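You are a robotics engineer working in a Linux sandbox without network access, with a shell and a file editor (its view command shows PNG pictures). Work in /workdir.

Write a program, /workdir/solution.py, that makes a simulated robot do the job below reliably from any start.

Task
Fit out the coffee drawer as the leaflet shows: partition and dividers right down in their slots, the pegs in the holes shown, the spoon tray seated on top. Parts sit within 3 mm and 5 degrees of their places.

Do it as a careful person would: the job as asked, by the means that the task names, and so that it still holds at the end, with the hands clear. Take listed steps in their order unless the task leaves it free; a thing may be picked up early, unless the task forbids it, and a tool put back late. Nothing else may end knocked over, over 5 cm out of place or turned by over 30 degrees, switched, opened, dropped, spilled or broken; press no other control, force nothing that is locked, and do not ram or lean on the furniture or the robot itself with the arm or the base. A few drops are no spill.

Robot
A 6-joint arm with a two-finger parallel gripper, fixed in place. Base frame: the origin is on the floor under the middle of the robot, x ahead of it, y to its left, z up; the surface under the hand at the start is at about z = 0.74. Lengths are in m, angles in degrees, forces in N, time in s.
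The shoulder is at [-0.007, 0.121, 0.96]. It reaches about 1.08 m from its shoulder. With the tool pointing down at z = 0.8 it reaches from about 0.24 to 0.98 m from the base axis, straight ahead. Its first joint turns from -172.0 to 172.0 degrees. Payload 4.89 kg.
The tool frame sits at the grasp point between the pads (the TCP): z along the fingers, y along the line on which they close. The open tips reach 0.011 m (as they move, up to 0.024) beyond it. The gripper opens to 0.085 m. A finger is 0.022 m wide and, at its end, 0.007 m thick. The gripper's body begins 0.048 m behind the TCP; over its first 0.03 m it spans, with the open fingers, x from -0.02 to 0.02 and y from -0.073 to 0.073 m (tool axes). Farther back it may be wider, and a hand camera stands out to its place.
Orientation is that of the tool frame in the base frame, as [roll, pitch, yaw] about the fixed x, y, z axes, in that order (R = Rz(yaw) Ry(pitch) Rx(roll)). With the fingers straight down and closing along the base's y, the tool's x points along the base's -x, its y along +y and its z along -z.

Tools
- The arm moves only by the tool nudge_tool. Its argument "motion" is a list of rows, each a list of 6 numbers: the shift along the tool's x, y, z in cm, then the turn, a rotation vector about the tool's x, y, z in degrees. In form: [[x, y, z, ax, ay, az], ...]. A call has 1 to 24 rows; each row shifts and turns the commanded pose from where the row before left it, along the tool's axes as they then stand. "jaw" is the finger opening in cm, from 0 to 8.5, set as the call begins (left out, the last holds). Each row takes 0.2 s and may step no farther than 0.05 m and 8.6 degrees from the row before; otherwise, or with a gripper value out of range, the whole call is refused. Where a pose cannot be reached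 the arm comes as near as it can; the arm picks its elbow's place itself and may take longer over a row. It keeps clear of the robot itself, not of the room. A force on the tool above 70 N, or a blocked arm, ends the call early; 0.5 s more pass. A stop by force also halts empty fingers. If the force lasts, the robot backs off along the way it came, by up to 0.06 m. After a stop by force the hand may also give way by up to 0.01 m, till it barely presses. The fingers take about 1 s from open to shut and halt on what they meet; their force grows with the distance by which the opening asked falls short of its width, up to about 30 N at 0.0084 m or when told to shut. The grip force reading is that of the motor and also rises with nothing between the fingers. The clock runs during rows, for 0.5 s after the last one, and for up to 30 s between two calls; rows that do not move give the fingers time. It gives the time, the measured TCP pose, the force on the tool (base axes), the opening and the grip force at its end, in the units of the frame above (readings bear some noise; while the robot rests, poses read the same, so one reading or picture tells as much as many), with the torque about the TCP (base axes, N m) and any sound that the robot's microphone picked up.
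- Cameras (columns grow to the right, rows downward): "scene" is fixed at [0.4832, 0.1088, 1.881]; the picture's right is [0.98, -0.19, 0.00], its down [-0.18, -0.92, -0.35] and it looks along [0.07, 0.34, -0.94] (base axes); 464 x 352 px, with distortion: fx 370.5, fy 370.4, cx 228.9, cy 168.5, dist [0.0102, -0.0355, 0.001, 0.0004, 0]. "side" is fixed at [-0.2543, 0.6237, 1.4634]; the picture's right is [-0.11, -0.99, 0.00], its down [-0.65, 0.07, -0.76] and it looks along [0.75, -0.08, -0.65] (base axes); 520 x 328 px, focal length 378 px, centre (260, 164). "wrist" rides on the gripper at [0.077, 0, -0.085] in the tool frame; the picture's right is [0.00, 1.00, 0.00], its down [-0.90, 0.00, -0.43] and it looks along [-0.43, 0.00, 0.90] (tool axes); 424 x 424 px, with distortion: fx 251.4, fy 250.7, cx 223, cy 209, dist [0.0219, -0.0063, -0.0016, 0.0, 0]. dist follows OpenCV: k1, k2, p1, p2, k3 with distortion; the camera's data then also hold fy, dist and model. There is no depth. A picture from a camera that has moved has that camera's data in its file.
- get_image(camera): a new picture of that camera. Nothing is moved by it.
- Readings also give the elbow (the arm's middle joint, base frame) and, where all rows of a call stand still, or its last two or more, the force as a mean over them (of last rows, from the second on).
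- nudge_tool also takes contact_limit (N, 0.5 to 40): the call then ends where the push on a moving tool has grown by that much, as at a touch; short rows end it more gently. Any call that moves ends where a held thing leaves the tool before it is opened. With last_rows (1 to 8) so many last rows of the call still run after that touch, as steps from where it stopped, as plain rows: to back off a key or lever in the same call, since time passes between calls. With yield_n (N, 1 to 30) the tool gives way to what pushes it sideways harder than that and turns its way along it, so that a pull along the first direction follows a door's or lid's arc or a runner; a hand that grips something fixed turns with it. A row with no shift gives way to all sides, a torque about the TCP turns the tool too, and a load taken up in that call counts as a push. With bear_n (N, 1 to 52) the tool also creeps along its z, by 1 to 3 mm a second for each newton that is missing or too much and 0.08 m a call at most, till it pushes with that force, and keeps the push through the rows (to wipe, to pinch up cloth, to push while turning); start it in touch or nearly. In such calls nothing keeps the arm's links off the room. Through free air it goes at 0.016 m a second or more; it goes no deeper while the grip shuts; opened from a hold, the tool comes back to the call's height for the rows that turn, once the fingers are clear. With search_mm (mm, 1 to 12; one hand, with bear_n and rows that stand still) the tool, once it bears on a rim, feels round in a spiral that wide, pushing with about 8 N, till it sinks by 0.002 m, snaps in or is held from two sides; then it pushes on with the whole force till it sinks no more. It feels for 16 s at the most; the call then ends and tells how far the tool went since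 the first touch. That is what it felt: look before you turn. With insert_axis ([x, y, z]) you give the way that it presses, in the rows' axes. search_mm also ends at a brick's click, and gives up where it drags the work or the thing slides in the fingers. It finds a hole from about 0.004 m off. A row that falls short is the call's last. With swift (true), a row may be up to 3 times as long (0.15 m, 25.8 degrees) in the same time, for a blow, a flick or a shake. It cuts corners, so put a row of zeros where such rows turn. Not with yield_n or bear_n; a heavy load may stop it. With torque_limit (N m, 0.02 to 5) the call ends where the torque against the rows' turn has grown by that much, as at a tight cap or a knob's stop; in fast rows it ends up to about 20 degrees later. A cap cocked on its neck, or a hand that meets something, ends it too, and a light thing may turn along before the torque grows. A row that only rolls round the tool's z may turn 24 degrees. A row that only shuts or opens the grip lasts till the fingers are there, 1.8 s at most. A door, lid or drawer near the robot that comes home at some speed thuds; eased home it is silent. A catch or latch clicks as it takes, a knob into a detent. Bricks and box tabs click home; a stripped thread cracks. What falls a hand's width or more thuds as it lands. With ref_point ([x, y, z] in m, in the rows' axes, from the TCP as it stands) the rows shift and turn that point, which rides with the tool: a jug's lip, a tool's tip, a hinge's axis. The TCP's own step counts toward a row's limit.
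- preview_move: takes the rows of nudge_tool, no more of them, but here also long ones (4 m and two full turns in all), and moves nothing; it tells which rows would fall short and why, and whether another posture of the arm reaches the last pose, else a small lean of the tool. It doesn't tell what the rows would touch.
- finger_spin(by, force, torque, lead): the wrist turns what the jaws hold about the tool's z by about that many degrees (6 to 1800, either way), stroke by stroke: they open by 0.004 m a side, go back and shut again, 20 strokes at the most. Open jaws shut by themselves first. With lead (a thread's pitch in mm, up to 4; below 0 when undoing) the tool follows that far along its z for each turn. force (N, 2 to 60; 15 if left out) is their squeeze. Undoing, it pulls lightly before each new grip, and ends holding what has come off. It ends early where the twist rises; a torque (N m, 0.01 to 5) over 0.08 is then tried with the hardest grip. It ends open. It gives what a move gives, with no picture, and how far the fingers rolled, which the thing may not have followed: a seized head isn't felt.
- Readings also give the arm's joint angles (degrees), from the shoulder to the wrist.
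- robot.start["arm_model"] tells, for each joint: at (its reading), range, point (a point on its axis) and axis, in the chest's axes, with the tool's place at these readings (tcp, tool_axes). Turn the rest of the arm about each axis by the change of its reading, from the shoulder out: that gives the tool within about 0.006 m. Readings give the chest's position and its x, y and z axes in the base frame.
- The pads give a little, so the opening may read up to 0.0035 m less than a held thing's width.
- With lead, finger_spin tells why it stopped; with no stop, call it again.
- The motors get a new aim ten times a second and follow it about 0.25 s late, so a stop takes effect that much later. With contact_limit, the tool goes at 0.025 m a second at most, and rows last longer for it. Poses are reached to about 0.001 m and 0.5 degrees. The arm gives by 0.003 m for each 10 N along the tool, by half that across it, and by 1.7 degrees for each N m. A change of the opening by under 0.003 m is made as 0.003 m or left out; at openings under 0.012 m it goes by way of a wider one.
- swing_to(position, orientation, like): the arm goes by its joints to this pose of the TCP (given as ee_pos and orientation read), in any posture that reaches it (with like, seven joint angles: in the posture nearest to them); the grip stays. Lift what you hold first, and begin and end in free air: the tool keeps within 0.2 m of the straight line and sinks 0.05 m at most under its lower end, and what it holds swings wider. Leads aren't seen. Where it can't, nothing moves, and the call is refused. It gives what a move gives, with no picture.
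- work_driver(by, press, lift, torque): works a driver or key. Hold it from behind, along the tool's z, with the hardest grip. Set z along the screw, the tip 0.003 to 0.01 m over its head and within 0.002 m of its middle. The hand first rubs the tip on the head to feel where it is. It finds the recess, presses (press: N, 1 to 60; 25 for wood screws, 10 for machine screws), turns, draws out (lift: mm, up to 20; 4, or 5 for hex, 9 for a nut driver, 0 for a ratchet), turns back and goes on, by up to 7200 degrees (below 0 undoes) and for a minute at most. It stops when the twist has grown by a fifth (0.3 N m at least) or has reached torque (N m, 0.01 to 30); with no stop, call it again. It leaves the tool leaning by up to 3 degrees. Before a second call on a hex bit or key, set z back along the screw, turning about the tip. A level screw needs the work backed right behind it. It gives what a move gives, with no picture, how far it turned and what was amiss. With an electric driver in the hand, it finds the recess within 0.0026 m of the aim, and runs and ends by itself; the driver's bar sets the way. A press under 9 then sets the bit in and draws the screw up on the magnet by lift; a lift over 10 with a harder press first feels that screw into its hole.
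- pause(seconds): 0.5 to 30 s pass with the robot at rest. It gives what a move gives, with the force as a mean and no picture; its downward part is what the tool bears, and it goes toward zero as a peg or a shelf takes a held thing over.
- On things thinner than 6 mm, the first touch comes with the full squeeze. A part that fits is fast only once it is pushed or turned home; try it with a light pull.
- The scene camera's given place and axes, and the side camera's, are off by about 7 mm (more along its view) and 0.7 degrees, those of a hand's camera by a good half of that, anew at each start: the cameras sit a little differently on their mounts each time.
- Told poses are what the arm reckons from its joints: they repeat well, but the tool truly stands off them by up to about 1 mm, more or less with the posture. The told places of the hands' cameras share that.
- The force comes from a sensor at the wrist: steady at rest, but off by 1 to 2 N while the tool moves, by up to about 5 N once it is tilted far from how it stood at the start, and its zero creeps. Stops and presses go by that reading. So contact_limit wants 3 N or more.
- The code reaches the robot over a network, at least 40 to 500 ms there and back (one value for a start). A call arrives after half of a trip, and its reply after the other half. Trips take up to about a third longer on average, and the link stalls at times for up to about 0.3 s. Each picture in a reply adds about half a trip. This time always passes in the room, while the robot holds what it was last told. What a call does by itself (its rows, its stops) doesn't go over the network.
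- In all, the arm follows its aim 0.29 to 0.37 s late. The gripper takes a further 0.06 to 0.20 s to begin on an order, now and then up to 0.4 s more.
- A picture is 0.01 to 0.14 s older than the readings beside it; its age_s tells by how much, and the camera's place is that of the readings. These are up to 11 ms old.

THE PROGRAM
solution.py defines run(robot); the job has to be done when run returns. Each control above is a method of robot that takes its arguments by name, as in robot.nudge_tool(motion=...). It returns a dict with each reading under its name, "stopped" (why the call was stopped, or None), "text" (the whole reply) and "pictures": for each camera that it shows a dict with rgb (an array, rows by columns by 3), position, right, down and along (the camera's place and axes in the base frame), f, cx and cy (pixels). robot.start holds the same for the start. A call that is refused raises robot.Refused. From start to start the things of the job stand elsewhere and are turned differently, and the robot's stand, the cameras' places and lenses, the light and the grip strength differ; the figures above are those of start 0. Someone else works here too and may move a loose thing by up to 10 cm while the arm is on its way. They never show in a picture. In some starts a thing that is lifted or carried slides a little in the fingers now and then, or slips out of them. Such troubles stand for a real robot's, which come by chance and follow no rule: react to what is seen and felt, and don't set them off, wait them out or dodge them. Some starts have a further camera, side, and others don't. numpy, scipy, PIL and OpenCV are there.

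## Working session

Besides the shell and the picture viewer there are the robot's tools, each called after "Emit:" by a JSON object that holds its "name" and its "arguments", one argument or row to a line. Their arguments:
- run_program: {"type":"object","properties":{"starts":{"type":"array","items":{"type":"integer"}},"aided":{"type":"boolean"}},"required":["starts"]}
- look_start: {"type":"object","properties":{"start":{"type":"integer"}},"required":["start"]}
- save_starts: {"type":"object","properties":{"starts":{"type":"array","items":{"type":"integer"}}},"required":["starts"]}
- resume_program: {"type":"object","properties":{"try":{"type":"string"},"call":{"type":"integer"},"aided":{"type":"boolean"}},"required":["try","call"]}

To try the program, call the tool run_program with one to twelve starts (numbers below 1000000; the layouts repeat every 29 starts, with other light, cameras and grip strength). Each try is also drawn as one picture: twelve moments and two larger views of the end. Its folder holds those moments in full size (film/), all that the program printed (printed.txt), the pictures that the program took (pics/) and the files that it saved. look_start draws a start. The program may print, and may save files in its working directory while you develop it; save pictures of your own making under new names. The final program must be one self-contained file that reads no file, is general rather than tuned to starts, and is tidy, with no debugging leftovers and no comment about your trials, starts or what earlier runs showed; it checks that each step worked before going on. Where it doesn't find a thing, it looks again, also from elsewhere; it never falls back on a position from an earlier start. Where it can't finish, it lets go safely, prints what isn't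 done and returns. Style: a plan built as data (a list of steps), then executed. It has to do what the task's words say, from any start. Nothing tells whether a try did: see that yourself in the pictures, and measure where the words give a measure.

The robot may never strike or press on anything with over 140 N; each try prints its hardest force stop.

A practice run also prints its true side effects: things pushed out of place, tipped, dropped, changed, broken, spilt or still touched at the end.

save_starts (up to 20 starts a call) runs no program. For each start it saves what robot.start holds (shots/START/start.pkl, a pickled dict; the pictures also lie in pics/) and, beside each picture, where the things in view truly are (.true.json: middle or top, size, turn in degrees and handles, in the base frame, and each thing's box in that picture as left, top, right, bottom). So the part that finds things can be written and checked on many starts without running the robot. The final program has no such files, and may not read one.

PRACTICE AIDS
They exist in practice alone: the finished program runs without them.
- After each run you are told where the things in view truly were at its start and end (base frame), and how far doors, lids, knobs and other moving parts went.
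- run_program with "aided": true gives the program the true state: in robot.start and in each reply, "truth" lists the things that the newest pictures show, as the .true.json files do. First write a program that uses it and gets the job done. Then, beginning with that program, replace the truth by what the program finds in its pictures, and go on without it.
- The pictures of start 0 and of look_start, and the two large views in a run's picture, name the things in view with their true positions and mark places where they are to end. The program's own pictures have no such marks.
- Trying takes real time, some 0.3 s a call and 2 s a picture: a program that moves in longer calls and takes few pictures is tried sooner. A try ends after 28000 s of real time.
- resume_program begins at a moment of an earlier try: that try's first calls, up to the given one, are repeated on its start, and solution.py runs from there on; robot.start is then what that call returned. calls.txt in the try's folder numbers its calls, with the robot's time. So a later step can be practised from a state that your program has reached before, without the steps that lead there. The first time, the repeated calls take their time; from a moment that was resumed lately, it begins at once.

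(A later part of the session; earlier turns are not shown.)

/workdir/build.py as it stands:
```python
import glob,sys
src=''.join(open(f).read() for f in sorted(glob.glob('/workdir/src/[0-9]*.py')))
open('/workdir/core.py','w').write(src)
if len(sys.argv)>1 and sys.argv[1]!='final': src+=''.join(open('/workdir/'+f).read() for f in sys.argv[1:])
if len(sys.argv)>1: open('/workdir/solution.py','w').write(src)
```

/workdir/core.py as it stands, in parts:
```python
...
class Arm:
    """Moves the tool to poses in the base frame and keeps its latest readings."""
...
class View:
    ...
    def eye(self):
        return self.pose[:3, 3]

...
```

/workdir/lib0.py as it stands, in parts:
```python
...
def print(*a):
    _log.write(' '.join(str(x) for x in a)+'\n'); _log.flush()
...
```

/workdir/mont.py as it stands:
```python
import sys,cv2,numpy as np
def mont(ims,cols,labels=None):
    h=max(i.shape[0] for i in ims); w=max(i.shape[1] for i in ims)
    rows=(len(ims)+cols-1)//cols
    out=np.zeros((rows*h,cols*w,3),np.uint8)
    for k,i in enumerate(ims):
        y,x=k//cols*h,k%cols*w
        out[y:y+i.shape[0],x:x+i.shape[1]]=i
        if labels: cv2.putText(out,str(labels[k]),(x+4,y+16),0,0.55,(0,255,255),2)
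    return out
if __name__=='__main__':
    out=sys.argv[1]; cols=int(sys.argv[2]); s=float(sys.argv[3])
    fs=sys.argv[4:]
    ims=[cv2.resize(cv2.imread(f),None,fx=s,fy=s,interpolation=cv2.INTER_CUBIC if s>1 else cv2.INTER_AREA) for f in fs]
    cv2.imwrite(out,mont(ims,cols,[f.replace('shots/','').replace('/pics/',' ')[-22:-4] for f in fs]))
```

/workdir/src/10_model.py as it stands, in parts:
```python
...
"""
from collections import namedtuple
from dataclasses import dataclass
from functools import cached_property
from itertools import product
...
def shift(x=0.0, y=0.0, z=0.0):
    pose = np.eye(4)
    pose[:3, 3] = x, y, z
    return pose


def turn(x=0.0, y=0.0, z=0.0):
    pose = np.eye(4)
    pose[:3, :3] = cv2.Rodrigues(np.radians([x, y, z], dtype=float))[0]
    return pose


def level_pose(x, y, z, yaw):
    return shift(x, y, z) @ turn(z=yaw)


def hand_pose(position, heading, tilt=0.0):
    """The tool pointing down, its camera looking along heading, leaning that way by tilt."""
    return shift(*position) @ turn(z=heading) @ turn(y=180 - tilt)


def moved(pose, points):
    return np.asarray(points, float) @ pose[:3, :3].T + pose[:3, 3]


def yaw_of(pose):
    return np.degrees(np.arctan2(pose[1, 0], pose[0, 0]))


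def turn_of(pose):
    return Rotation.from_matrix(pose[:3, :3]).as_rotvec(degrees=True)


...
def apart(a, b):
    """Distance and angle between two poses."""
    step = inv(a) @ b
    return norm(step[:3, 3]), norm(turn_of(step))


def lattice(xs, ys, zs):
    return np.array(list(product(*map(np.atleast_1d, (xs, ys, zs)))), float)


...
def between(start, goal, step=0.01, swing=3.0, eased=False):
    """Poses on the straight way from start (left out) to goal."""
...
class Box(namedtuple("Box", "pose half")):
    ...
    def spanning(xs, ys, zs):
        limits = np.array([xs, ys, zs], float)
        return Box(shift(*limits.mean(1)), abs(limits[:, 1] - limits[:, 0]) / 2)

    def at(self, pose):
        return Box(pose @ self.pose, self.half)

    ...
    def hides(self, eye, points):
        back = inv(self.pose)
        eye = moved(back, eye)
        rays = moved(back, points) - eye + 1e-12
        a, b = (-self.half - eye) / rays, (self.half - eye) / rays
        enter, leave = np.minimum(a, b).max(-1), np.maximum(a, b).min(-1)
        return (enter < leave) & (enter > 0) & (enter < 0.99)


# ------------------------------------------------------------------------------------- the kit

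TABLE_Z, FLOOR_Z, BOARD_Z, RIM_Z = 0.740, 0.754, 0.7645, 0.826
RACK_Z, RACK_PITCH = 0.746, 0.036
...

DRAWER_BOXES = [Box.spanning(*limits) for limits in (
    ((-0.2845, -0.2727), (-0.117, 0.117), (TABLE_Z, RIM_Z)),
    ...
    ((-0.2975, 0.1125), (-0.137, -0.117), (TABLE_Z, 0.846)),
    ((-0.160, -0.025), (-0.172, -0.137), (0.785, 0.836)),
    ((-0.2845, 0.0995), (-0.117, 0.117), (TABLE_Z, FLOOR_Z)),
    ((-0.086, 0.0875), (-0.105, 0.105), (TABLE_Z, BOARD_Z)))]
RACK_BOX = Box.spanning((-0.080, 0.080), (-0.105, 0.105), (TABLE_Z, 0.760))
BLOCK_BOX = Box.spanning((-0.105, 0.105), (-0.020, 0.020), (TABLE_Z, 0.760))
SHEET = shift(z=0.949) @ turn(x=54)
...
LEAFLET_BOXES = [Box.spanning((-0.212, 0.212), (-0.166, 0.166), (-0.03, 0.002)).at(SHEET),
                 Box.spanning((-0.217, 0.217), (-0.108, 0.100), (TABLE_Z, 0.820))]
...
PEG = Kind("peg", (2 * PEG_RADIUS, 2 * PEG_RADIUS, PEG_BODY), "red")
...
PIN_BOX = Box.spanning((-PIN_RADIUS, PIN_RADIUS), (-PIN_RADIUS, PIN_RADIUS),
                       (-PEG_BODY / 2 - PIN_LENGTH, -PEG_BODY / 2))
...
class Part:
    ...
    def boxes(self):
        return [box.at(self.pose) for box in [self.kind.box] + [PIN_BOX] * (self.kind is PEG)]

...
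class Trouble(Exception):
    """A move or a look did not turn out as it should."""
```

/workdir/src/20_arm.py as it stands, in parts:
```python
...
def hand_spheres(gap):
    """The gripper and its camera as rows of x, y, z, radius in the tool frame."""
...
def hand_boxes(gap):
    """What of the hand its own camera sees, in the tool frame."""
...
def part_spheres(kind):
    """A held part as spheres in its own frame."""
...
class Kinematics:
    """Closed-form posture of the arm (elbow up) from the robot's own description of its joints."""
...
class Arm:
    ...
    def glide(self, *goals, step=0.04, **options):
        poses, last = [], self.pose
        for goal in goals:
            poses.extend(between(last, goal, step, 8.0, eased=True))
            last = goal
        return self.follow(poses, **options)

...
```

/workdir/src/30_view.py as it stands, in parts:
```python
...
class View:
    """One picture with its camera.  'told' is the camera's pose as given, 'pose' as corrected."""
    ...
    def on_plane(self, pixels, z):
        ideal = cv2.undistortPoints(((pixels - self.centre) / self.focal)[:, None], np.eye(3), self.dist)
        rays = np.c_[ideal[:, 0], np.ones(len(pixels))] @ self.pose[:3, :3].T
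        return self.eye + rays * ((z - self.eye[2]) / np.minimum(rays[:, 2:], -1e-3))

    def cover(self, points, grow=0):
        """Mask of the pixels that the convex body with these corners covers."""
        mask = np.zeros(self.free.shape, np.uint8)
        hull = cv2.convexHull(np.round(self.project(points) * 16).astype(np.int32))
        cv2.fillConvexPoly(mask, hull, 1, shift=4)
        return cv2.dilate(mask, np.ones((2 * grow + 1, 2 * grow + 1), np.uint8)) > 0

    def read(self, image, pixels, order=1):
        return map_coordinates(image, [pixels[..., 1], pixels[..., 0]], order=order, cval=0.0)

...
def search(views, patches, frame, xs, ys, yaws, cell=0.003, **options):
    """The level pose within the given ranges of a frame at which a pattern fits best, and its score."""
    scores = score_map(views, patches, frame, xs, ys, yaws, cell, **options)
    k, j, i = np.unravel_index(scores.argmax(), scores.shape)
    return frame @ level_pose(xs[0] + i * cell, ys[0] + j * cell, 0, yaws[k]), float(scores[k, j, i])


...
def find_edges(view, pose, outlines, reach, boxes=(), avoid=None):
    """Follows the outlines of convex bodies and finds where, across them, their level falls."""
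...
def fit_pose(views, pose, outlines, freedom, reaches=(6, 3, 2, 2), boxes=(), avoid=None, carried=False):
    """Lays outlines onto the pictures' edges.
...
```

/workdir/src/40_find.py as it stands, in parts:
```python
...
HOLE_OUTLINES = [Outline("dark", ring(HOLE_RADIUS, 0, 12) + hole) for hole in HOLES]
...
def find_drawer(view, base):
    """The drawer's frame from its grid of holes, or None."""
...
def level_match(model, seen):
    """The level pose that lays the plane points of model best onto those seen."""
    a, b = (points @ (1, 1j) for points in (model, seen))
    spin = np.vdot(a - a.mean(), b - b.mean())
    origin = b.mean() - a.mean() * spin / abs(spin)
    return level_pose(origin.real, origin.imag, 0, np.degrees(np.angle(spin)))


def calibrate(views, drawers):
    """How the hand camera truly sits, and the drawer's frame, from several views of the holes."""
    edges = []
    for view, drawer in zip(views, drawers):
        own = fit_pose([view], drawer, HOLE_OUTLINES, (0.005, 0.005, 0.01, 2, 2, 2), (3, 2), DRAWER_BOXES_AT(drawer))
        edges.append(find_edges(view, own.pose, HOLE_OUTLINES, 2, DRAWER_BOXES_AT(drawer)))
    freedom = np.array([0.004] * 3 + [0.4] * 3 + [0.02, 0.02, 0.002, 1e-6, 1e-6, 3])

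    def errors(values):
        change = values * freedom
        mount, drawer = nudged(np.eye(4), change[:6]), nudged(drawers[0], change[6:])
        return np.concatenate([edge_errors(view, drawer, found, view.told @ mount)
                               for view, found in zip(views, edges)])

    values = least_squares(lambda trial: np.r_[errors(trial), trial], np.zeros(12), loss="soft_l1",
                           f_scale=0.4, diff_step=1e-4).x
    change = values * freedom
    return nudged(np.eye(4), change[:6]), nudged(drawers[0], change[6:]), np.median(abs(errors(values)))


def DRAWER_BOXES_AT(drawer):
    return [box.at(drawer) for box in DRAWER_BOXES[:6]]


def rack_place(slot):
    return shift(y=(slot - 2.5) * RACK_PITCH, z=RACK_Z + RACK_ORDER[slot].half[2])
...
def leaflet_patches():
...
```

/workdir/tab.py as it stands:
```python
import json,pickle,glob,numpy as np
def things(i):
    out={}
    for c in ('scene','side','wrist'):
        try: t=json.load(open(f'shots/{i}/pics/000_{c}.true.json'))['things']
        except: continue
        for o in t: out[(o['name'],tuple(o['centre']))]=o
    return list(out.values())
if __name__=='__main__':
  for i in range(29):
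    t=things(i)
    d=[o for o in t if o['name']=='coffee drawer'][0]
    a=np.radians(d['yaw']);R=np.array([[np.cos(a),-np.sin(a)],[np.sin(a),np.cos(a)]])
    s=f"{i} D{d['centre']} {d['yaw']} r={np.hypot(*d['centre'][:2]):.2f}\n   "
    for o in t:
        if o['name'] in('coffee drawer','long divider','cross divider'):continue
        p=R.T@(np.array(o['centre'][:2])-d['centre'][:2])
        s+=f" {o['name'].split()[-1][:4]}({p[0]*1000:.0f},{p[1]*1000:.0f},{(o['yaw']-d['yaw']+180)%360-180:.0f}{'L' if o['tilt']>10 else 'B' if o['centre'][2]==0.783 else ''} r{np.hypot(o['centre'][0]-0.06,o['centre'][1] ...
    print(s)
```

```bash
cd /workdir && cat lib0.py body.py; python3 tab.py; cat shots/22/pics/000_scene.true.json | head -c 3000
```

```text
import numpy as np, pickle, cv2
from scipy.spatial.transform import Rotation as Rot
def Rz(a):
    a=np.radians(a); return np.array([[np.cos(a),-np.sin(a),0],[np.sin(a),np.cos(a),0],[0,0,1.]])
def pose(r):
    return np.array(r['ee_pos'],float), Rot.from_euler('xyz',r['orientation'],degrees=True).as_matrix()
def down(yaw):
    # tool pointing down; camera looks toward heading yaw
    return Rz(yaw)@np.diag([-1.,1,-1])
class Arm:
    def __init__(s,robot):
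        s.r=robot; s.last=robot.start; s.n=0
    def rows(s,p,R,step=0.045,turn=8.0):
        p0,R0=pose(s.last)
        rv=Rot.from_matrix(R0.T@R).as_rotvec()
        n=int(max(1,np.ceil(np.linalg.norm(p-p0)/step),np.ceil(np.degrees(np.linalg.norm(rv))/turn)))
        out=[];Rk=R0
        for k in range(n):
            out.append([*(Rk.T@(p-p0)/n*100),*np.degrees(rv/n)])
            Rk=Rk@Rot.from_rotvec(rv/n).as_matrix()
        return [[float(v) for v in r] for r in out]
    def go(s,p,R,step=0.045,**kw):
        p=np.array(p,float)
        rows=s.rows(p,R,step)
        for i in range(0,len(rows),24):
            s.last=s.r.nudge_tool(motion=rows[i:i+24],**kw)
        q,Q=pose(s.last)
        print('go',p.round(4),'err',((q-p)*1000).round(1),np.degrees(Rot.from_matrix(Q@R.T).as_rotvec()).round(2),s.last['stopped'],s.last['wrist_force'],s.last['joint angles'],list(s.last['pictures']),s.last['clock'])
        return s.last
    def snap(s,name,cam='wrist'):
        r=s.r.get_image(camera=cam)
        pickle.dump(r,open(f'{name}.pkl','wb'))
        cv2.imwrite(f'{name}.png',r['pictures'][cam]['rgb'][...,::-1])
        return r
def find(tr,name):
    return [o for o in tr if o['name']==name]
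_log=open('log.txt','a')
def print(*a):
    _log.write(' '.join(str(x) for x in a)+'\n'); _log.flush()
def Ry(a): return Rot.from_rotvec([0,np.radians(a),0]).as_matrix()
def Rx(a): return Rot.from_rotvec([np.radians(a),0,0]).as_matrix()
def run(robot):
    a=Arm(robot)
    tr=robot.start['truth']
    k=[0]
    def view(target,h,tilt,dist,name='v',roll=0,off=-0.15):
        R=down(h)@Ry(-tilt)@Rx(roll)
        dirn=R@np.array([off,0,1]); dirn/=np.linalg.norm(dirn)
        cam=np.array(target)-dirn*dist
        a.go(cam-R@np.array([0.077,0,-0.085]),R); a.snap(f'{name}{k[0]:02d}'); k[0]+=1
    C=[0.683,0.229,0.79]
    view(C,-10,0,0.3); view(C,80,0,0.25)
    view([0.668,0.141,0.79],80,35,0.22)
    view([0.68,0.212,0.79],80,15,0.2)
    view(C,-10,0,0.22)
    view([0.699,0.318,0.79],-100,0,0.25)
    view([0.699,0.318,0.77],-100,40,0.17)
    view([0.699,0.318,0.77],-100,55,0.19)
    a.go([0.6,0.1,1.05],down(-40))
    T=[0.746,-0.627,0.75]
    view([0.68,-0.52,0.76],-40,10,0.35)
    view(T,-8,20,0.22)
    view(T,-60,25,0.22)
    view(T,-98,30,0.25)
    a.go([0.5,-0.62,1.0],down(-8)@Ry(-50))
    view(T,-8,55,0.2,off=-0.35)
    view([0.543,-0.501,0.77],-8,60,0.18,off=-0.3)
    a.go([0.5,-0.55,1.0],down(-8)@Ry(-30))
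    view([0.781,-0.492,0.75],-2,10,0.2)
    view([0.781,-0.492,0.75],-92,0,0.2)
0 D[0.564, 0.464, 0.793] -44.0 r=0.73
    part(-307,-27,77 r0.71) peg(275,-102,-2L r0.66) peg(361,0,141 r0.79) peg(275,75,-2B r0.82) peg(234,296,-59 r1.02) tray(454,99,-114 r0.93) bloc(274,48,-2 r0.80) leaf(-40,312,7 r1.00)
1 D[0.541, 0.446, 0.793] -39.0 r=0.70
    part(-266,69,83 r0.74) peg(251,-146,-137 r0.61) peg(290,11,0B r0.76) peg(290,65,0B r0.81) peg(345,125,-90L r0.89) tray(459,-1,-77 r0.85) bloc(290,38,0 r0.79)
2 D[0.469, 0.401, 0.793] -46.0 r=0.62
    part(-255,11,99 r0.64) peg(330,-189,-145 r0.50) peg(281,44,-5B r0.68) peg(391,33,-31 r0.72) peg(258,247,145 r0.86) tray(417,167,6 r0.85) bloc(284,71,-5 r0.70)
3 D[0.661, -0.064, 0.793] -82.0 r=0.66
    part(-267,60,100 r0.66) peg(285,-238,-25 r0.55) peg(296,-137,-108 r0.63) peg(310,161,-161 r0.88) peg(258,195,-20 r0.88) tray(426,-25,12 r0.80) hold(-356,45,10 r0.67)
4 D[0.492, 0.4, 0.793] -40.0 r=0.63
    part(-286,87,62 r0.70) peg(240,-90,-174 r0.59) peg(371,90,-140 r0.81) peg(351,-25,-38 r0.70) peg(246,252,-56 r0.90) tray(468,39,150 r0.83) bloc(276,48,3 r0.72) leaf(-13,309,3 r0.90)
5 D[0.536, 0.449, 0.793] -39.0 r=0.70
    part(-272,-63,80 r0.61) peg(230,-202,42 r0.55) peg(269,-81,-8B r0.67) peg(277,-27,-8B r0.72) peg(265,188,49 r0.91) tray(399,67,18 r0.86)
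6 D[0.661, -0.064, 0.793] -82.0 r=0.66
    part(-270,-12,69 r0.59) peg(275,-78,0B r0.66) peg(334,-65,-64 r0.71) peg(247,217,12 r0.89) peg(250,170,117 r0.85) tray(464,91,-110 r0.91) leaf(-0,280,0 r0.88) bloc(275,3,0 r0.72) hold(-355,21,-21 r0.64)
7 D[0.509, 0.432, 0.793] -46.0 r=0.67
    part(-267,-9,82 r0.67) peg(235,98,96 r0.76) peg(326,-14,-4B r0.69) peg(258,34,-99 r0.71) peg(334,181,71 r0.87) tray(486,16,5 r0.80) hold(-357,4,-8 r0.72) leaf(-34,272,9 r0.90)
8 D[0.516, 0.427, 0.793] -41.0 r=0.67
    part(-266,21,67 r0.67) peg(308,-70,-72 r0.66) peg(278,60,-2B r0.76) peg(379,66,98 r0.82) peg(300,229,110 r0.93) tray(463,-84,-139 r0.75) hold(-350,56,-23 r0.74)
9 D[0.683, -0.215, 0.793] -85.0 r=0.72
    part(-274,78,105 r0.68) peg(371,6,-78 r0.88) peg(273,-7,0B r0.80) peg(273,47,0B r0.85) peg(306,53,-177L r0.87) tray(423,176,136 r1.04) hold(-362,56,15 r0.66)
10 D[0.584, 0.493, 0.793] -37.0 r=0.76
    part(-278,-73,94 r0.65) peg(276,-243,14 r0.61) peg(282,-15,2B r0.80) peg(280,38,2B r0.85) peg(296,163,59 r0.97) tray(423,-143,-87 r0.79)
11 D[0.584, 0.493, 0.793] -37.0 r=0.76
    part(-282,-17,98 r0.71) peg(263,-156,176 r0.67) peg(289,-6,-11B r0.81) peg(299,46,-11B r0.86) peg(265,200,-4 r0.99) tray(450,75,-45 r0.97) bloc(294,20,-11 r0.84)
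12 D[0.465, -0.568, 0.793] -132.0 r=0.73
    part(-270,-119,92 r0.57) peg(229,-1,-143L r0.78) peg(266,-54,-14B r0.75) peg(279,-2,-14B r0.80) peg(279,252,-54 r1.03) tray(460,137,163 r1.02) bloc(273,-28,-14 r0.78)
13 D[0.575, 0.482, 0.793] -40.0 r=0.75
    part(-282,-103,84 r0.63) peg(258,-192,-74 r0.61) peg(275,4,3B r0.79) peg(273,58,3B r0.84) peg(280,209,-117 r0.98) tray(436,-23,94 r0.85)
14 D[0.637, 0.406, 0.793] -38.0 r=0.76
    part(-266,41,72 r0.72) peg(331,-62,171 r0.81) peg(272,-2,-2B r0.82) peg(379,49,41 r0.93) peg(346,135,18 r0.98) tray(392,-112,169 r0.82)
15 D[0.62, 0.458, 0.793] -44.0 r=0.77
    part(-291,-73,80 r0.68) peg(223,-205,-19 r0.60) peg(256,29,1B r0.82) peg(255,82,1B r0.87) peg(303,134,37 r0.94) tray(406,103,164 r0.96)
16 D[0.719, -0.051, 0.793] -89.0 r=0.72
    part(-264,7,107 r0.69) peg(254,-187,72 r0.57) peg(278,32,-2B r0.77) peg(341,112,-79L r0.87) peg(269,287,-85 r1.00) tray(455,0,-33 r0.84) hold(-349,-20,17 r0.70)
17 D[0.513, 0.422, 0.793] -37.0 r=0.66
    part(-301,-75,58 r0.57) peg(222,-248,54 r0.49) peg(289,11,3B r0.74) peg(345,66,-88L r0.81) peg(312,175,35 r0.89) tray(403,-76,167 r0.74) bloc(288,38,3 r0.76)
18 D[0.564, 0.478, 0.793] -39.0 r=0.74
    part(-270,65,97 r0.77) peg(268,-47,46 r0.74) peg(293,107,-1B r0.88) peg(293,161,-1B r0.93) peg(341,131,167 r0.93) tray(457,17,-48 r0.89) hold(-359,53,7 r0.79)
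19 D[0.557, 0.469, 0.793] -47.0 r=0.73
    part(-263,-83,101 r0.66) peg(369,-58,-90 r0.72) peg(270,34,10B r0.77) peg(303,105,22 r0.84) peg(214,287,-140 r0.99) tray(423,140,134 r0.92)
20 D[0.513, 0.427, 0.793] -40.0 r=0.67
    part(-281,-147,73 r0.52) peg(313,-152,160 r0.60) peg(357,4,110 r0.76) peg(275,40,3B r0.75) peg(348,57,-98 r0.80) tray(464,-114,-34 r0.74) bloc(277,13,3 r0.72) leaf(-12,276,3 r0.90)
21 D[0.548, 0.387, 0.793] -37.0 r=0.67
    part(-296,-5,117 r0.61) peg(293,-218,-63 r0.59) peg(307,-44,-11B r0.73) peg(319,9,-11B r0.77) peg(255,13,173 r0.74) tray(414,-34,173 r0.81) hold(-377,-46,27 r0.60)
22 D[0.628, -0.174, 0.793] -89.0 r=0.65
    part(-314,45,79 r0.62) peg(325,-91,-168 r0.70) peg(335,4,77 r0.77) peg(313,68,-169 r0.80) peg(321,147,87L r0.87) tray(455,110,81 r0.93) hold(-402,62,-11 r0.66)
23 D[0.615, 0.366, 0.793] -44.0 r=0.72
    part(-274,-77,81 r0.59) peg(230,-56,167L r0.70) peg(259,47,2B r0.80) peg(317,86,-87L r0.87) peg(257,227,-164 r0.96) tray(381,-24,-28 r0.82)
24 D[0.591, 0.442, 0.793] -47.0 r=0.74
    part(-275,-7,103 r0.72) peg(278,-62,127 r0.70) peg(260,81,-10B r0.83) peg(269,135,-10B r0.88) peg(319,185,72 r0.95) tray(443,112,102 r0.94) bloc(264,108,-10 r0.85) leaf(-41,306,10 r1.00)
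25 D[0.513, 0.422, 0.793] -37.0 r=0.66
    part(-311,-6,123 r0.64) peg(253,-143,-172 r0.59) peg(276,46,-13B r0.76) peg(331,-19,81 r0.74) peg(361,66,-164 r0.82) tray(491,-33,-178 r0.83)
26 D[0.539, 0.456, 0.793] -40.0 r=0.71
    part(-263,-81,88 r0.61) peg(215,-118,107L r0.61) peg(381,-72,-70 r0.74) peg(287,161,-169 r0.89) peg(257,206,82 r0.92) tray(453,241,144 r1.04) hold(-354,-78,-2 r0.64)
27 D[0.526, 0.427, 0.793] -41.0 r=0.68
    part(-299,39,81 r0.70) peg(296,-225,-1 r0.55) peg(276,74,4B r0.78) peg(273,128,4B r0.83) peg(387,96,-55 r0.86) tray(419,-29,95 r0.77) leaf(-26,266,4 r0.90) bloc(274,101,4 r0.81)
28 D[0.641, -0.065, 0.793] -86.0 r=0.64
    part(-277,14,82 r0.61) peg(241,-138,-28 r0.56) peg(227,65,31L r0.72) peg(342,117,-95L r0.82) peg(284,168,-7B r0.84) tray(442,75,121 r0.85) bloc(275,88,-7 r0.76)
{"time_s": 0.0, "things": [{"name": "coffee drawer", "centre": [0.628, -0.174, 0.793], "size": [0.41, 0.289, 0.106], "yaw": -89.0, "tilt": 0, "foot_top_z": [0.74, 0.846], "handles": [[0.492, -0.176, 0.831]], "box": [97, 99, 284, 248]}, {"name": "drawer partition", "centre": [0.668, 0.141, 0.781], "size": [0.216, 0.009, 0.07], "yaw": -10.0, "tilt": 0, "foot_top_z": [0.746, 0.816], "box": [62, 85, 120, 158]}, {"name": "long divider", "centre": [0.674, 0.176, 0.771], "size": [0.216, 0.006, 0.05], "yaw": -10.0, "tilt": 0, "foot_top_z": [0.746, 0.796], "box": [54, 82, 108, 152]}, {"name": "long divider", "centre": [0.68, 0.212, 0.771], "size": [0.216, 0.006, 0.05], "yaw": -10.0, "tilt": 0, "foot_top_z": [0.746, 0.796], "box": [43, 76, 99, 145]}, {"name": "cross divider", "centre": [0.686, 0.247, 0.771], "size": [0.178, 0.006, 0.05], "yaw": -10.0, "tilt": 0, "foot_top_z": [0.746, 0.796], "box": [39, 75, 85, 133]}, {"name": "cross divider", "centre": [0.692, 0.282, 0.771],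 "size": [0.178, 0.006, 0.05], "yaw": -10.0, "tilt": 0, "foot_top_z": [0.746, 0.796], "box": [51, 69, 74, 107]}, {"name": "cross divider", "centre": [0.699, 0.318, 0.771], "size": [0.178, 0.006, 0.05], "yaw": -10.0, "tilt": 0, "foot_top_z": [0.746, 0.796], "box": [46, 62, 65, 84]}, {"name": "saucer peg", "centre": [0.543, -0.501, 0.774], "size": [0.022, 0.022, 0.069], "yaw": 103.0, "tilt": 0, "foot_top_z": [0.74, 0.809], "box": [295, 252, 308, 263]}, {"name": "saucer peg", "centre": [0.638, -0.509, 0.774], "size": [0.022, 0.022, 0.069], "yaw": -12.0, "tilt": 0, "foot_top_z": [0.74, 0.809], "box": [310, 217, 323, 230]}, {"name": "saucer peg", "centre": [0.701, -0.486, 0.774], "size": [0.022, 0.022, 0.069], "yaw": 102.0, "tilt": 0, "foot_top_z": [0.74, 0.809], "box": [310, 190, 323, 204]}, {"name": "saucer peg", "centre": [0.781, -0.492, 0.751], "size": [0.022, 0.022, 0.069], "yaw": -2.0, "tilt": 90, "foot_top_z": [0.735, 0.766], "box": [315, 167, 340, 182]}, {"name": "spoon tray", "centre": [0.746, -0.627, 0.754], "size": [0.056, 0.2, 0.028], "yaw": -8.0, "tilt": 0, "foot_top_z": [0.74, 0.768], "box": [332, 175, 413, 232]}, {"name": "slotted divider holder", "centre": [0.683, 0.229, 0.75], "size": [0.21, 0.16, 0.02], "yaw": -100.0, "tilt": 0, "foot_top_z": [0.74, 0.76], "box": [48, 73, 117, 153]}]}
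```

```bash
cd /workdir && ls runs/004_start0 runs/004_start0/pics runs/007_start22 runs/006_start22; python3 mont.py v/a.png 3 1.3 start0/pics/000_scene.png start0/pics/000_side.png start0/pics/000_wrist.png shots/22/pics/000_scene.png shots/22/pics/000_side.png shots/22/pics/000_wrist.png
```

```text
runs/004_start0:
calls.txt
dr0.pkl
dr0.png
dr1.pkl
dr1.png
dr2.pkl
dr2.png
film
film.png
leaf0.pkl
leaf0.png
leaf1.pkl
leaf1.png
leaf2.pkl
leaf2.png
leaf3.pkl
leaf3.png
leaf4.pkl
leaf4.png
leaf5.pkl
leaf5.png
leaf6.pkl
leaf6.png
leaf7.pkl
leaf7.png
peg0.pkl
peg0.png
peg1.pkl
peg1.png
pics
printed.txt
rack0.pkl
rack0.png
rack1.pkl
rack1.png
solution.py
top.pkl
top.png
top2.pkl
top2.png
tray.pkl
tray.png

runs/004_start0/pics:
000_scene.json
000_scene.png
000_side.json
000_side.png
000_wrist.json
000_wrist.png
002_wrist.json
002_wrist.png
003_wrist.json
003_wrist.png
006_wrist.json
006_wrist.png
008_wrist.json
008_wrist.png
010_wrist.json
010_wrist.png
013_wrist.json
013_wrist.png
015_wrist.json
015_wrist.png
017_wrist.json
017_wrist.png
020_wrist.json
020_wrist.png
023_wrist.json
023_wrist.png
027_wrist.json
027_wrist.png
029_wrist.json
029_wrist.png
032_wrist.json
032_wrist.png
034_wrist.json
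034_wrist.png
037_wrist.json
037_wrist.png
039_wrist.json
039_wrist.png
042_wrist.json
042_wrist.png
045_wrist.json
045_wrist.png

runs/006_start22:
calls.txt
film
film.png
jaw0.6.pkl
jaw0.6.png
jaw0.pkl
jaw0.png
jaw1.5.pkl
jaw1.5.png
jaw2.5.pkl
jaw2.5.png
jaw4.pkl
jaw4.png
jaw6.pkl
jaw6.png
log.txt
pics
printed.txt
solution.py

runs/007_start22:
calls.txt
film
film.png
log.txt
pics
printed.txt
solution.py
v00.pkl
v00.png
v01.pkl
v01.png
v02.pkl
v02.png
v03.pkl
v03.png
v04.pkl
v04.png
v05.pkl
v05.png
v06.pkl
v06.png
v07.pkl
v07.png
v08.pkl
v08.png
v09.pkl
v09.png
v10.pkl
v10.png
v11.pkl
v11.png
v12.pkl
v12.png
v13.pkl
v13.png
v14.pkl
v14.png
v15.pkl
v15.png
```

View /workdir/v/a.png

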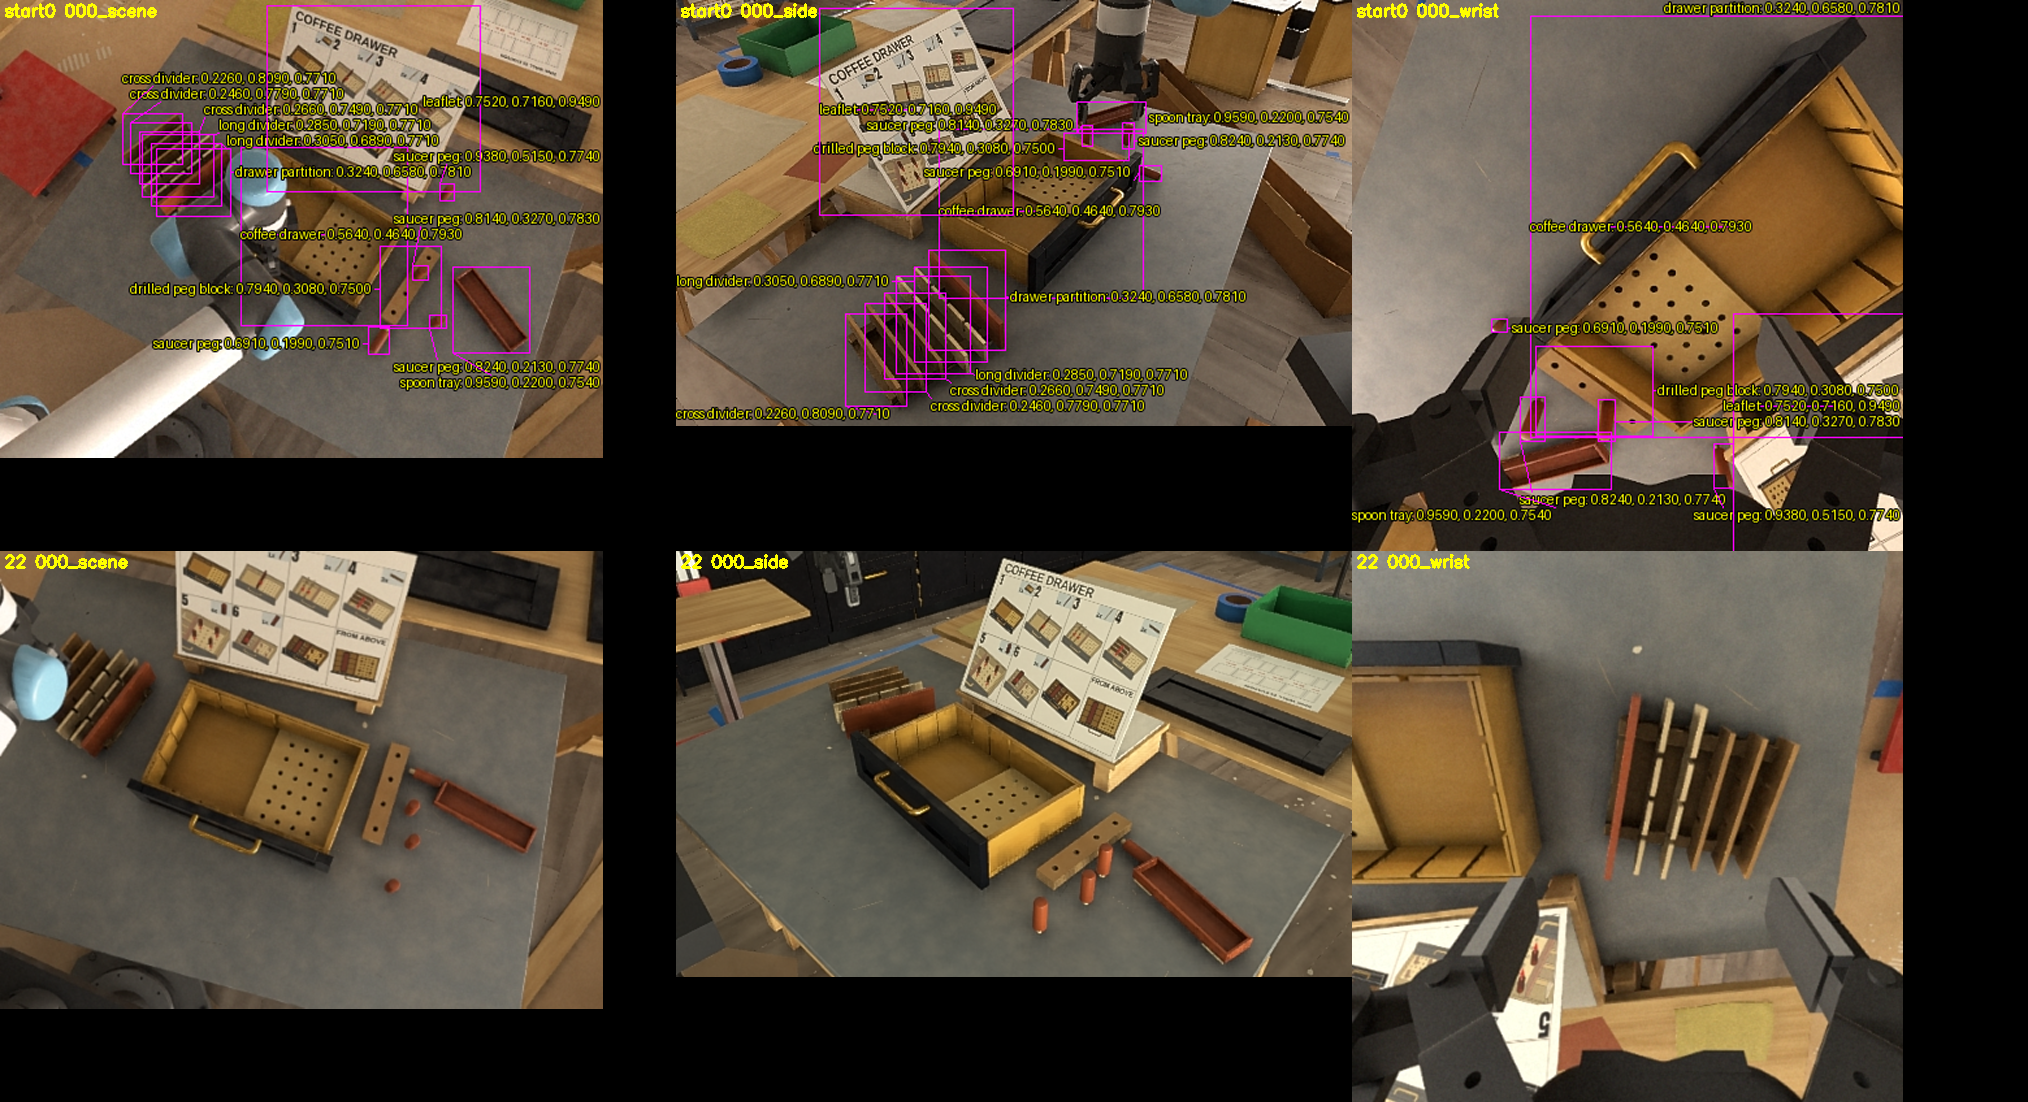

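```bash
cd /workdir && python3 - <<'E'
import re
s=open('src/40_find.py').read()
s=s.replace('''def DRAWER_BOXES_AT(drawer):
    return [box.at(drawer) for box in DRAWER_BOXES[:6]]


''','')
s=s.replace('''    edges = []
    for view, drawer in zip(views, drawers):
        own = fit_pose([view], drawer, HOLE_OUTLINES, (0.005, 0.005, 0.01, 2, 2, 2), (3, 2), DRAWER_BOXES_AT(drawer))
        edges.append(find_edges(view, own.pose, HOLE_OUTLINES, 2, DRAWER_BOXES_AT(drawer)))
''','''    edges = []
    for view, drawer in zip(views, drawers):
        walls = placed(WALL_BOXES, drawer)
        own = fit_pose([view], drawer, HOLE_OUTLINES, (0.005, 0.005, 0.01, 2, 2, 2), (3, 2), walls)
        edges.append(find_edges(view, own.pose, HOLE_OUTLINES, 2, walls))
''')
s=s.replace('''    spin = np.vdot(a - a.mean(), b - b.mean())
    origin = b.mean() - a.mean() * spin / abs(spin)
    return level_pose(origin.real, origin.imag, 0, np.degrees(np.angle(spin)))''','''    spin = np.angle(np.vdot(a - a.mean(), b - b.mean()))
    origin = b.mean() - a.mean() * np.exp(1j * spin)
    return level_pose(origin.real, origin.imag, 0, np.degrees(spin))''')
open('src/40_find.py','w').write(s)
s=open('src/10_model.py').read()
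s=s.replace('''DRAWER_BOXES = [Box.spanning(*limits) for limits in (''','''WALL_BOXES = [Box.spanning(*limits) for limits in (''')
s=s.replace('''    ((-0.160, -0.025), (-0.172, -0.137), (0.785, 0.836)),
    ((-0.2845, 0.0995), (-0.117, 0.117), (TABLE_Z, FLOOR_Z)),
    ((-0.086, 0.0875), (-0.105, 0.105), (TABLE_Z, BOARD_Z)))]
''','''    ((-0.160, -0.025), (-0.172, -0.137), (0.785, 0.836)))]
FLOOR_BOX = Box.spanning((-0.2845, 0.0995), (-0.117, 0.117), (TABLE_Z, FLOOR_Z))
BOARD_BOX = Box.spanning((-0.086, 0.0875), (-0.105, 0.105), (TABLE_Z, BOARD_Z))
DRAWER_BOXES = WALL_BOXES + [FLOOR_BOX, BOARD_BOX]
''')
s=s.replace('''        return (enter < leave) & (enter > 0) & (enter < 0.99)
''','''        return (enter < leave) & (enter > 0) & (enter < 0.99)


def placed(boxes, pose):
    return [box.at(pose) for box in boxes]
''')
s=s.replace('''        return [box.at(self.pose) for box in [self.kind.box] + [PIN_BOX] * (self.kind is PEG)]''','''        return placed([self.kind.box] + [PIN_BOX] * (self.kind is PEG), self.pose)''')
open('src/10_model.py','w').write(s)
E
cat > src/50_cell.py <<'E'


# ------------------------------------------------------------------------- moving and looking

CAMERA = np.array([0.077, 0.0, -0.085])
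UNSEEN_TOP = 0.85


class Cell:
    """The arm, its hand camera and what is known to stand round it."""

    def __init__(self, robot):
        self.robot, self.arm, self.kinematics = robot, Arm(robot), Kinematics(robot.start)
        first = View(robot.start["pictures"]["wrist"])
        self.tool_from_camera = inv(first.told) @ self.arm.pose
        self.correction, self.tint = np.eye(4), None
        self.fixtures = {"unseen": [Box.spanning((-2, 2), (-2, 2), (TABLE_Z, UNSEEN_TOP))]}
        self.parts, self.held = [], None

    def boxes(self, *ignored):
        fixed = [box for name, boxes in self.fixtures.items() if name not in ignored for box in boxes]
        return fixed + [box for part in self.parts if part not in ignored for box in part.boxes]

    def spheres(self, gap=None, held=None):
        spheres, held = hand_spheres(self.arm.gap if gap is None else gap), held or self.held
        if held:
            own = part_spheres(held.kind)
            spheres = np.vstack([spheres, np.c_[moved(held.pose, own[:, :3]), own[:, 3]]])
        return spheres

    def clearance(self, poses, gap=None, ignored=(), held=None):
        return self.kinematics.clearance(poses, self.spheres(gap, held), self.boxes(*ignored))

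    def bearing(self, position):
        return self.kinematics.bearing(position)

    def hub(self, bearing):
        """A pose in free air between the robot and the work."""
        x, y = moved(turn(z=bearing), (0.48, 0, 0))[:2] + self.kinematics.base[:2]
        return hand_pose((x, y, 1.03), bearing)

    def route(self, goal, margin=0.025):
        """Waypoints of the shortest free way to goal, or None."""
        nodes = [self.arm.pose, goal]
        for end in nodes[:2]:
            nodes += [shift(z=rise) @ end for rise in (0.04, 0.09, 0.15, 0.22)]
            nodes += [shift(z=rise) @ end @ shift(z=-back) for rise, back in ((0, 0.06), (0.05, 0.12))]
            nodes.append(self.hub(self.bearing(end[:3, 3])))
        room = self.clearance(nodes)
        if room[1] < -0.5:
            return None
        lengths = np.array([[np.dot(apart(a, b), (1, 0.002)) + 0.05 for b in nodes] for a in nodes])
        lengths[:, room < -0.5] = np.inf

        @cache
        def free(a, b):
            poses = between(nodes[a], nodes[b], 0.008, 2.5)
            needed = [max(room[end], -0.01) - 0.001 + 0.05 * norm(poses[:, :3, 3] - nodes[end][:3, 3], axis=1)
                      for end in (0, 1)]
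            return (self.clearance(poses) >= np.minimum(np.minimum(*needed), margin)).all()

        queue, reached = [(0.0, [0])], set()
        while queue:
            length, path = heapq.heappop(queue)
            if path[-1] in reached or (len(path) > 1 and not free(*path[-2:])):
                continue
            if path[-1] == 1:
                return [nodes[k] for k in path[1:]]
            reached.add(path[-1])
            for k in np.flatnonzero(np.isfinite(lengths[path[-1]])):
                heapq.heappush(queue, (length + lengths[path[-1], k], path + [int(k)]))
        return None

    def go(self, goal, **options):
        waypoints = self.route(goal)
        if waypoints is None:
            raise Trouble("no free way")
        if not self.arm.glide(*waypoints, **options):
            raise Trouble(f"the arm was stopped: {self.arm.reading['stopped']}")

    def look(self):
        view = View(self.robot.get_image(camera="wrist")["pictures"]["wrist"], self.tint, self.correction)
        view.tool = view.told @ self.tool_from_camera
        for box in hand_boxes(self.arm.gap):
            view.free[view.cover(box.at(view.tool).corners, 2)] = 0
        return view

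    @staticmethod
    def viewpoint(target, heading, tilt, distance):
        """The tool pose that shows target from this distance, in the open part of the picture."""
        pose = hand_pose((0, 0, 0), heading, tilt)
        return shift(*target - moved(pose, CAMERA + distance * np.array([-0.17, 0, 0.985]))) @ pose

    def look_from(self, poses):
        """Takes a picture from the first of these poses that can be reached; None if there is none."""
        poses = np.array(poses)
        for pose in poses[self.clearance(poses) > 0.015]:
            if self.route(pose) is not None:
                self.go(pose)
                return self.look()
        return None

    def look_at(self, target, heading, tilt, distance):
        """Looks at a point from as near the wished viewpoint as there is room for."""
        changes = lattice(np.arange(-90, 91, 15), (-10, 0, 10, 20, 30, 40), (0, 0.03, 0.06, 0.1))
        changes = changes[np.argsort(norm(changes / (30, 10, 0.04), axis=1), kind="stable")]
        return self.look_from([self.viewpoint(target, *change + (heading, tilt, distance)) for change in changes])
E
cat > src/60_survey.py <<'E'


# ----------------------------------------------------------------------------------- the survey

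# Where to look, in the drawer's frame: x, y, heading, tilt, distance.
HOLE_VIEWS = ((0, 0, 180, 0, 0.21), (0, 0, 135, 25, 0.22), (0, 0, 90, 0, 0.30), (0, 0, 90, 22, 0.23),
              (0, 0, 45, 25, 0.22), (0, 0, 0, 0, 0.21), (0, 0, 0, -15, 0.28))
RIGHT_VIEWS = ((0.27, -0.14, 90, 0, 0.36), (0.27, -0.06, 20, 20, 0.34), (0.29, 0.10, 20, 20, 0.34),
               (0.29, 0.08, 90, 5, 0.36), (0.24, 0.18, 100, 25, 0.34))
LEFT_VIEWS = ((-0.47, 0.0, 90, 5, 0.38), (-0.47, 0.0, 150, 15, 0.36))


def locate_drawer(cell):
    """A first idea of the drawer's frame, from the fixed camera or else from the hand's."""
    base = cell.kinematics.base
    scene = View(cell.robot.start["pictures"]["scene"])
    drawer = find_drawer(scene, base)
    aim = cell.bearing(scene.on_plane(scene.centre[None], TABLE_Z)[0])
    for offset in (-45, 45):
        if drawer is None:
            cell.go(cell.hub(aim + offset))
            drawer = find_drawer(View(cell.robot.get_image(camera="scene")["pictures"]["scene"]), base)
    for offset in (20, 0, -20, -40, 40):
        if drawer is None:
            cell.go(cell.hub(aim + offset) @ turn(y=-30))
            drawer = find_drawer(cell.look(), base)
    if drawer is None:
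        raise Trouble("the drawer is not to be seen")
    return drawer


def sweep(cell, drawer, spots, z=TABLE_Z):
    views = [cell.look_at(moved(drawer, (x, y, z)), yaw_of(drawer) + heading, tilt, distance)
             for x, y, heading, tilt, distance in spots]
    return [view for view in views if view]


def locate_leaflet(cell, drawer):
    view = cell.look_at(moved(drawer, (-0.1, 0.25, 0.95)), yaw_of(drawer) + 90, 50, 0.45)
    leaflet, score = search([view], leaflet_patches(), drawer, (-0.25, 0.05), (0.18, 0.36), np.arange(-16, 21, 2), 0.005)
    return leaflet, score
E
python3 - <<'E'
s=open('/workdir/src/10_model.py').read()
s=s.replace("from collections import namedtuple","import heapq\nfrom collections import namedtuple").replace("from functools import cached_property","from functools import cache, cached_property")
open('/workdir/src/10_model.py','w').write(s)
E
cat > devhead.py <<'E'


# ---------------- development only
import pickle as _pickle, time as _time, builtins as _b, traceback as _tb
_log = open('log.txt', 'a')
def log(*a):
    _log.write(' '.join(str(np.round(x, 4).tolist()) if isinstance(x, (np.ndarray, float, np.floating)) else str(x) for x in a) + '\n'); _log.flush()
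def pp(T):
    return f"{(T[:3,3]*1000).round(1).tolist()} {turn_of(T).round(2).tolist()}"
class Rec:
    def __init__(s, r):
        s._r = r; s.start = r.start; s.Refused = r.Refused; s.n = 0; s.truth = r.start.get('truth'); s.gap = r.start['finger_gap']
        _pickle.dump(dict(r.start), open('start.pkl', 'wb'))
    def __getattr__(s, name):
        f = getattr(s._r, name)
        def call(**kw):
            r = f(**kw); s.n += 1
            if name == 'get_image':
                s.truth = r.get('truth')
                p = dict(list(r['pictures'].values())[0]); p['rgb'] = cv2.imencode('.png', p['rgb'])[1]; p['truth'] = s.truth; p['gap'] = s.gap
                _pickle.dump(p, open(f'v{s.n:03d}.pkl', 'wb'))
                log(f'#{s.n} image', kw['camera'])
            else:
                s.gap = r.get('finger_gap', s.gap)
                k = {a: b for a, b in kw.items() if a != 'motion'}
                log(f"#{s.n} {name[:5]} rows={len(kw.get('motion', []))} {k or ''} t={r.get('clock')} p={r.get('ee_pos')} o={r.get('orientation')} F={r.get('wrist_force')} M={r.get('moment')} gap={r.get('finger_gap')} g={r.get('grip_force')} J={r.get('joint angles')}",
                    ('STOP ' + str(r['stopped'])) if r.get('stopped') else '', {a: b for a, b in r.items() if a not in ('clock','ee_pos','orientation','wrist_force','moment','finger_gap','grip_force','joint angles','stopped','text','pictures','truth','elbow','chest position','chest axes')} or '')
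            return r
        return call
E
cat > x_survey.py <<'E'

def run(robot):
    robot = Rec(robot)
    try:
        cell = Cell(robot)
        drawer = locate_drawer(cell)
        cell.fixtures['leaflet'] = [Box.spanning((-0.40, 0.17), (0.12, 0.5), (TABLE_Z, 1.1)).at(drawer)]
        leaflet, score = locate_leaflet(cell, drawer)
        log('leaflet', pp(inv(drawer) @ leaflet), score)
        cell.fixtures['leaflet'] = placed(LEAFLET_BOXES, leaflet)
        cell.look_at(moved(leaflet @ SHEET, (0.0, -0.08, 0)), yaw_of(leaflet) + 90, 40, 0.24)
        views = sweep(cell, drawer, HOLE_VIEWS, BOARD_Z)
        found = [(v, find_drawer(v, cell.kinematics.base)) for v in views]
        found = [f for f in found if f[1] is not None]
        mount, drawer, err = calibrate(*zip(*found))
        log('cal', len(found), pp(mount), pp(drawer), err)
        cell.correction = mount
        sweep(cell, drawer, RIGHT_VIEWS)
        sweep(cell, drawer, LEFT_VIEWS)
    except Exception:
        log(_tb.format_exc()); print(_tb.format_exc())
E
python3 build.py devhead.py x_survey.py && python3 -c "import solution"
```

```text
(no output)
```

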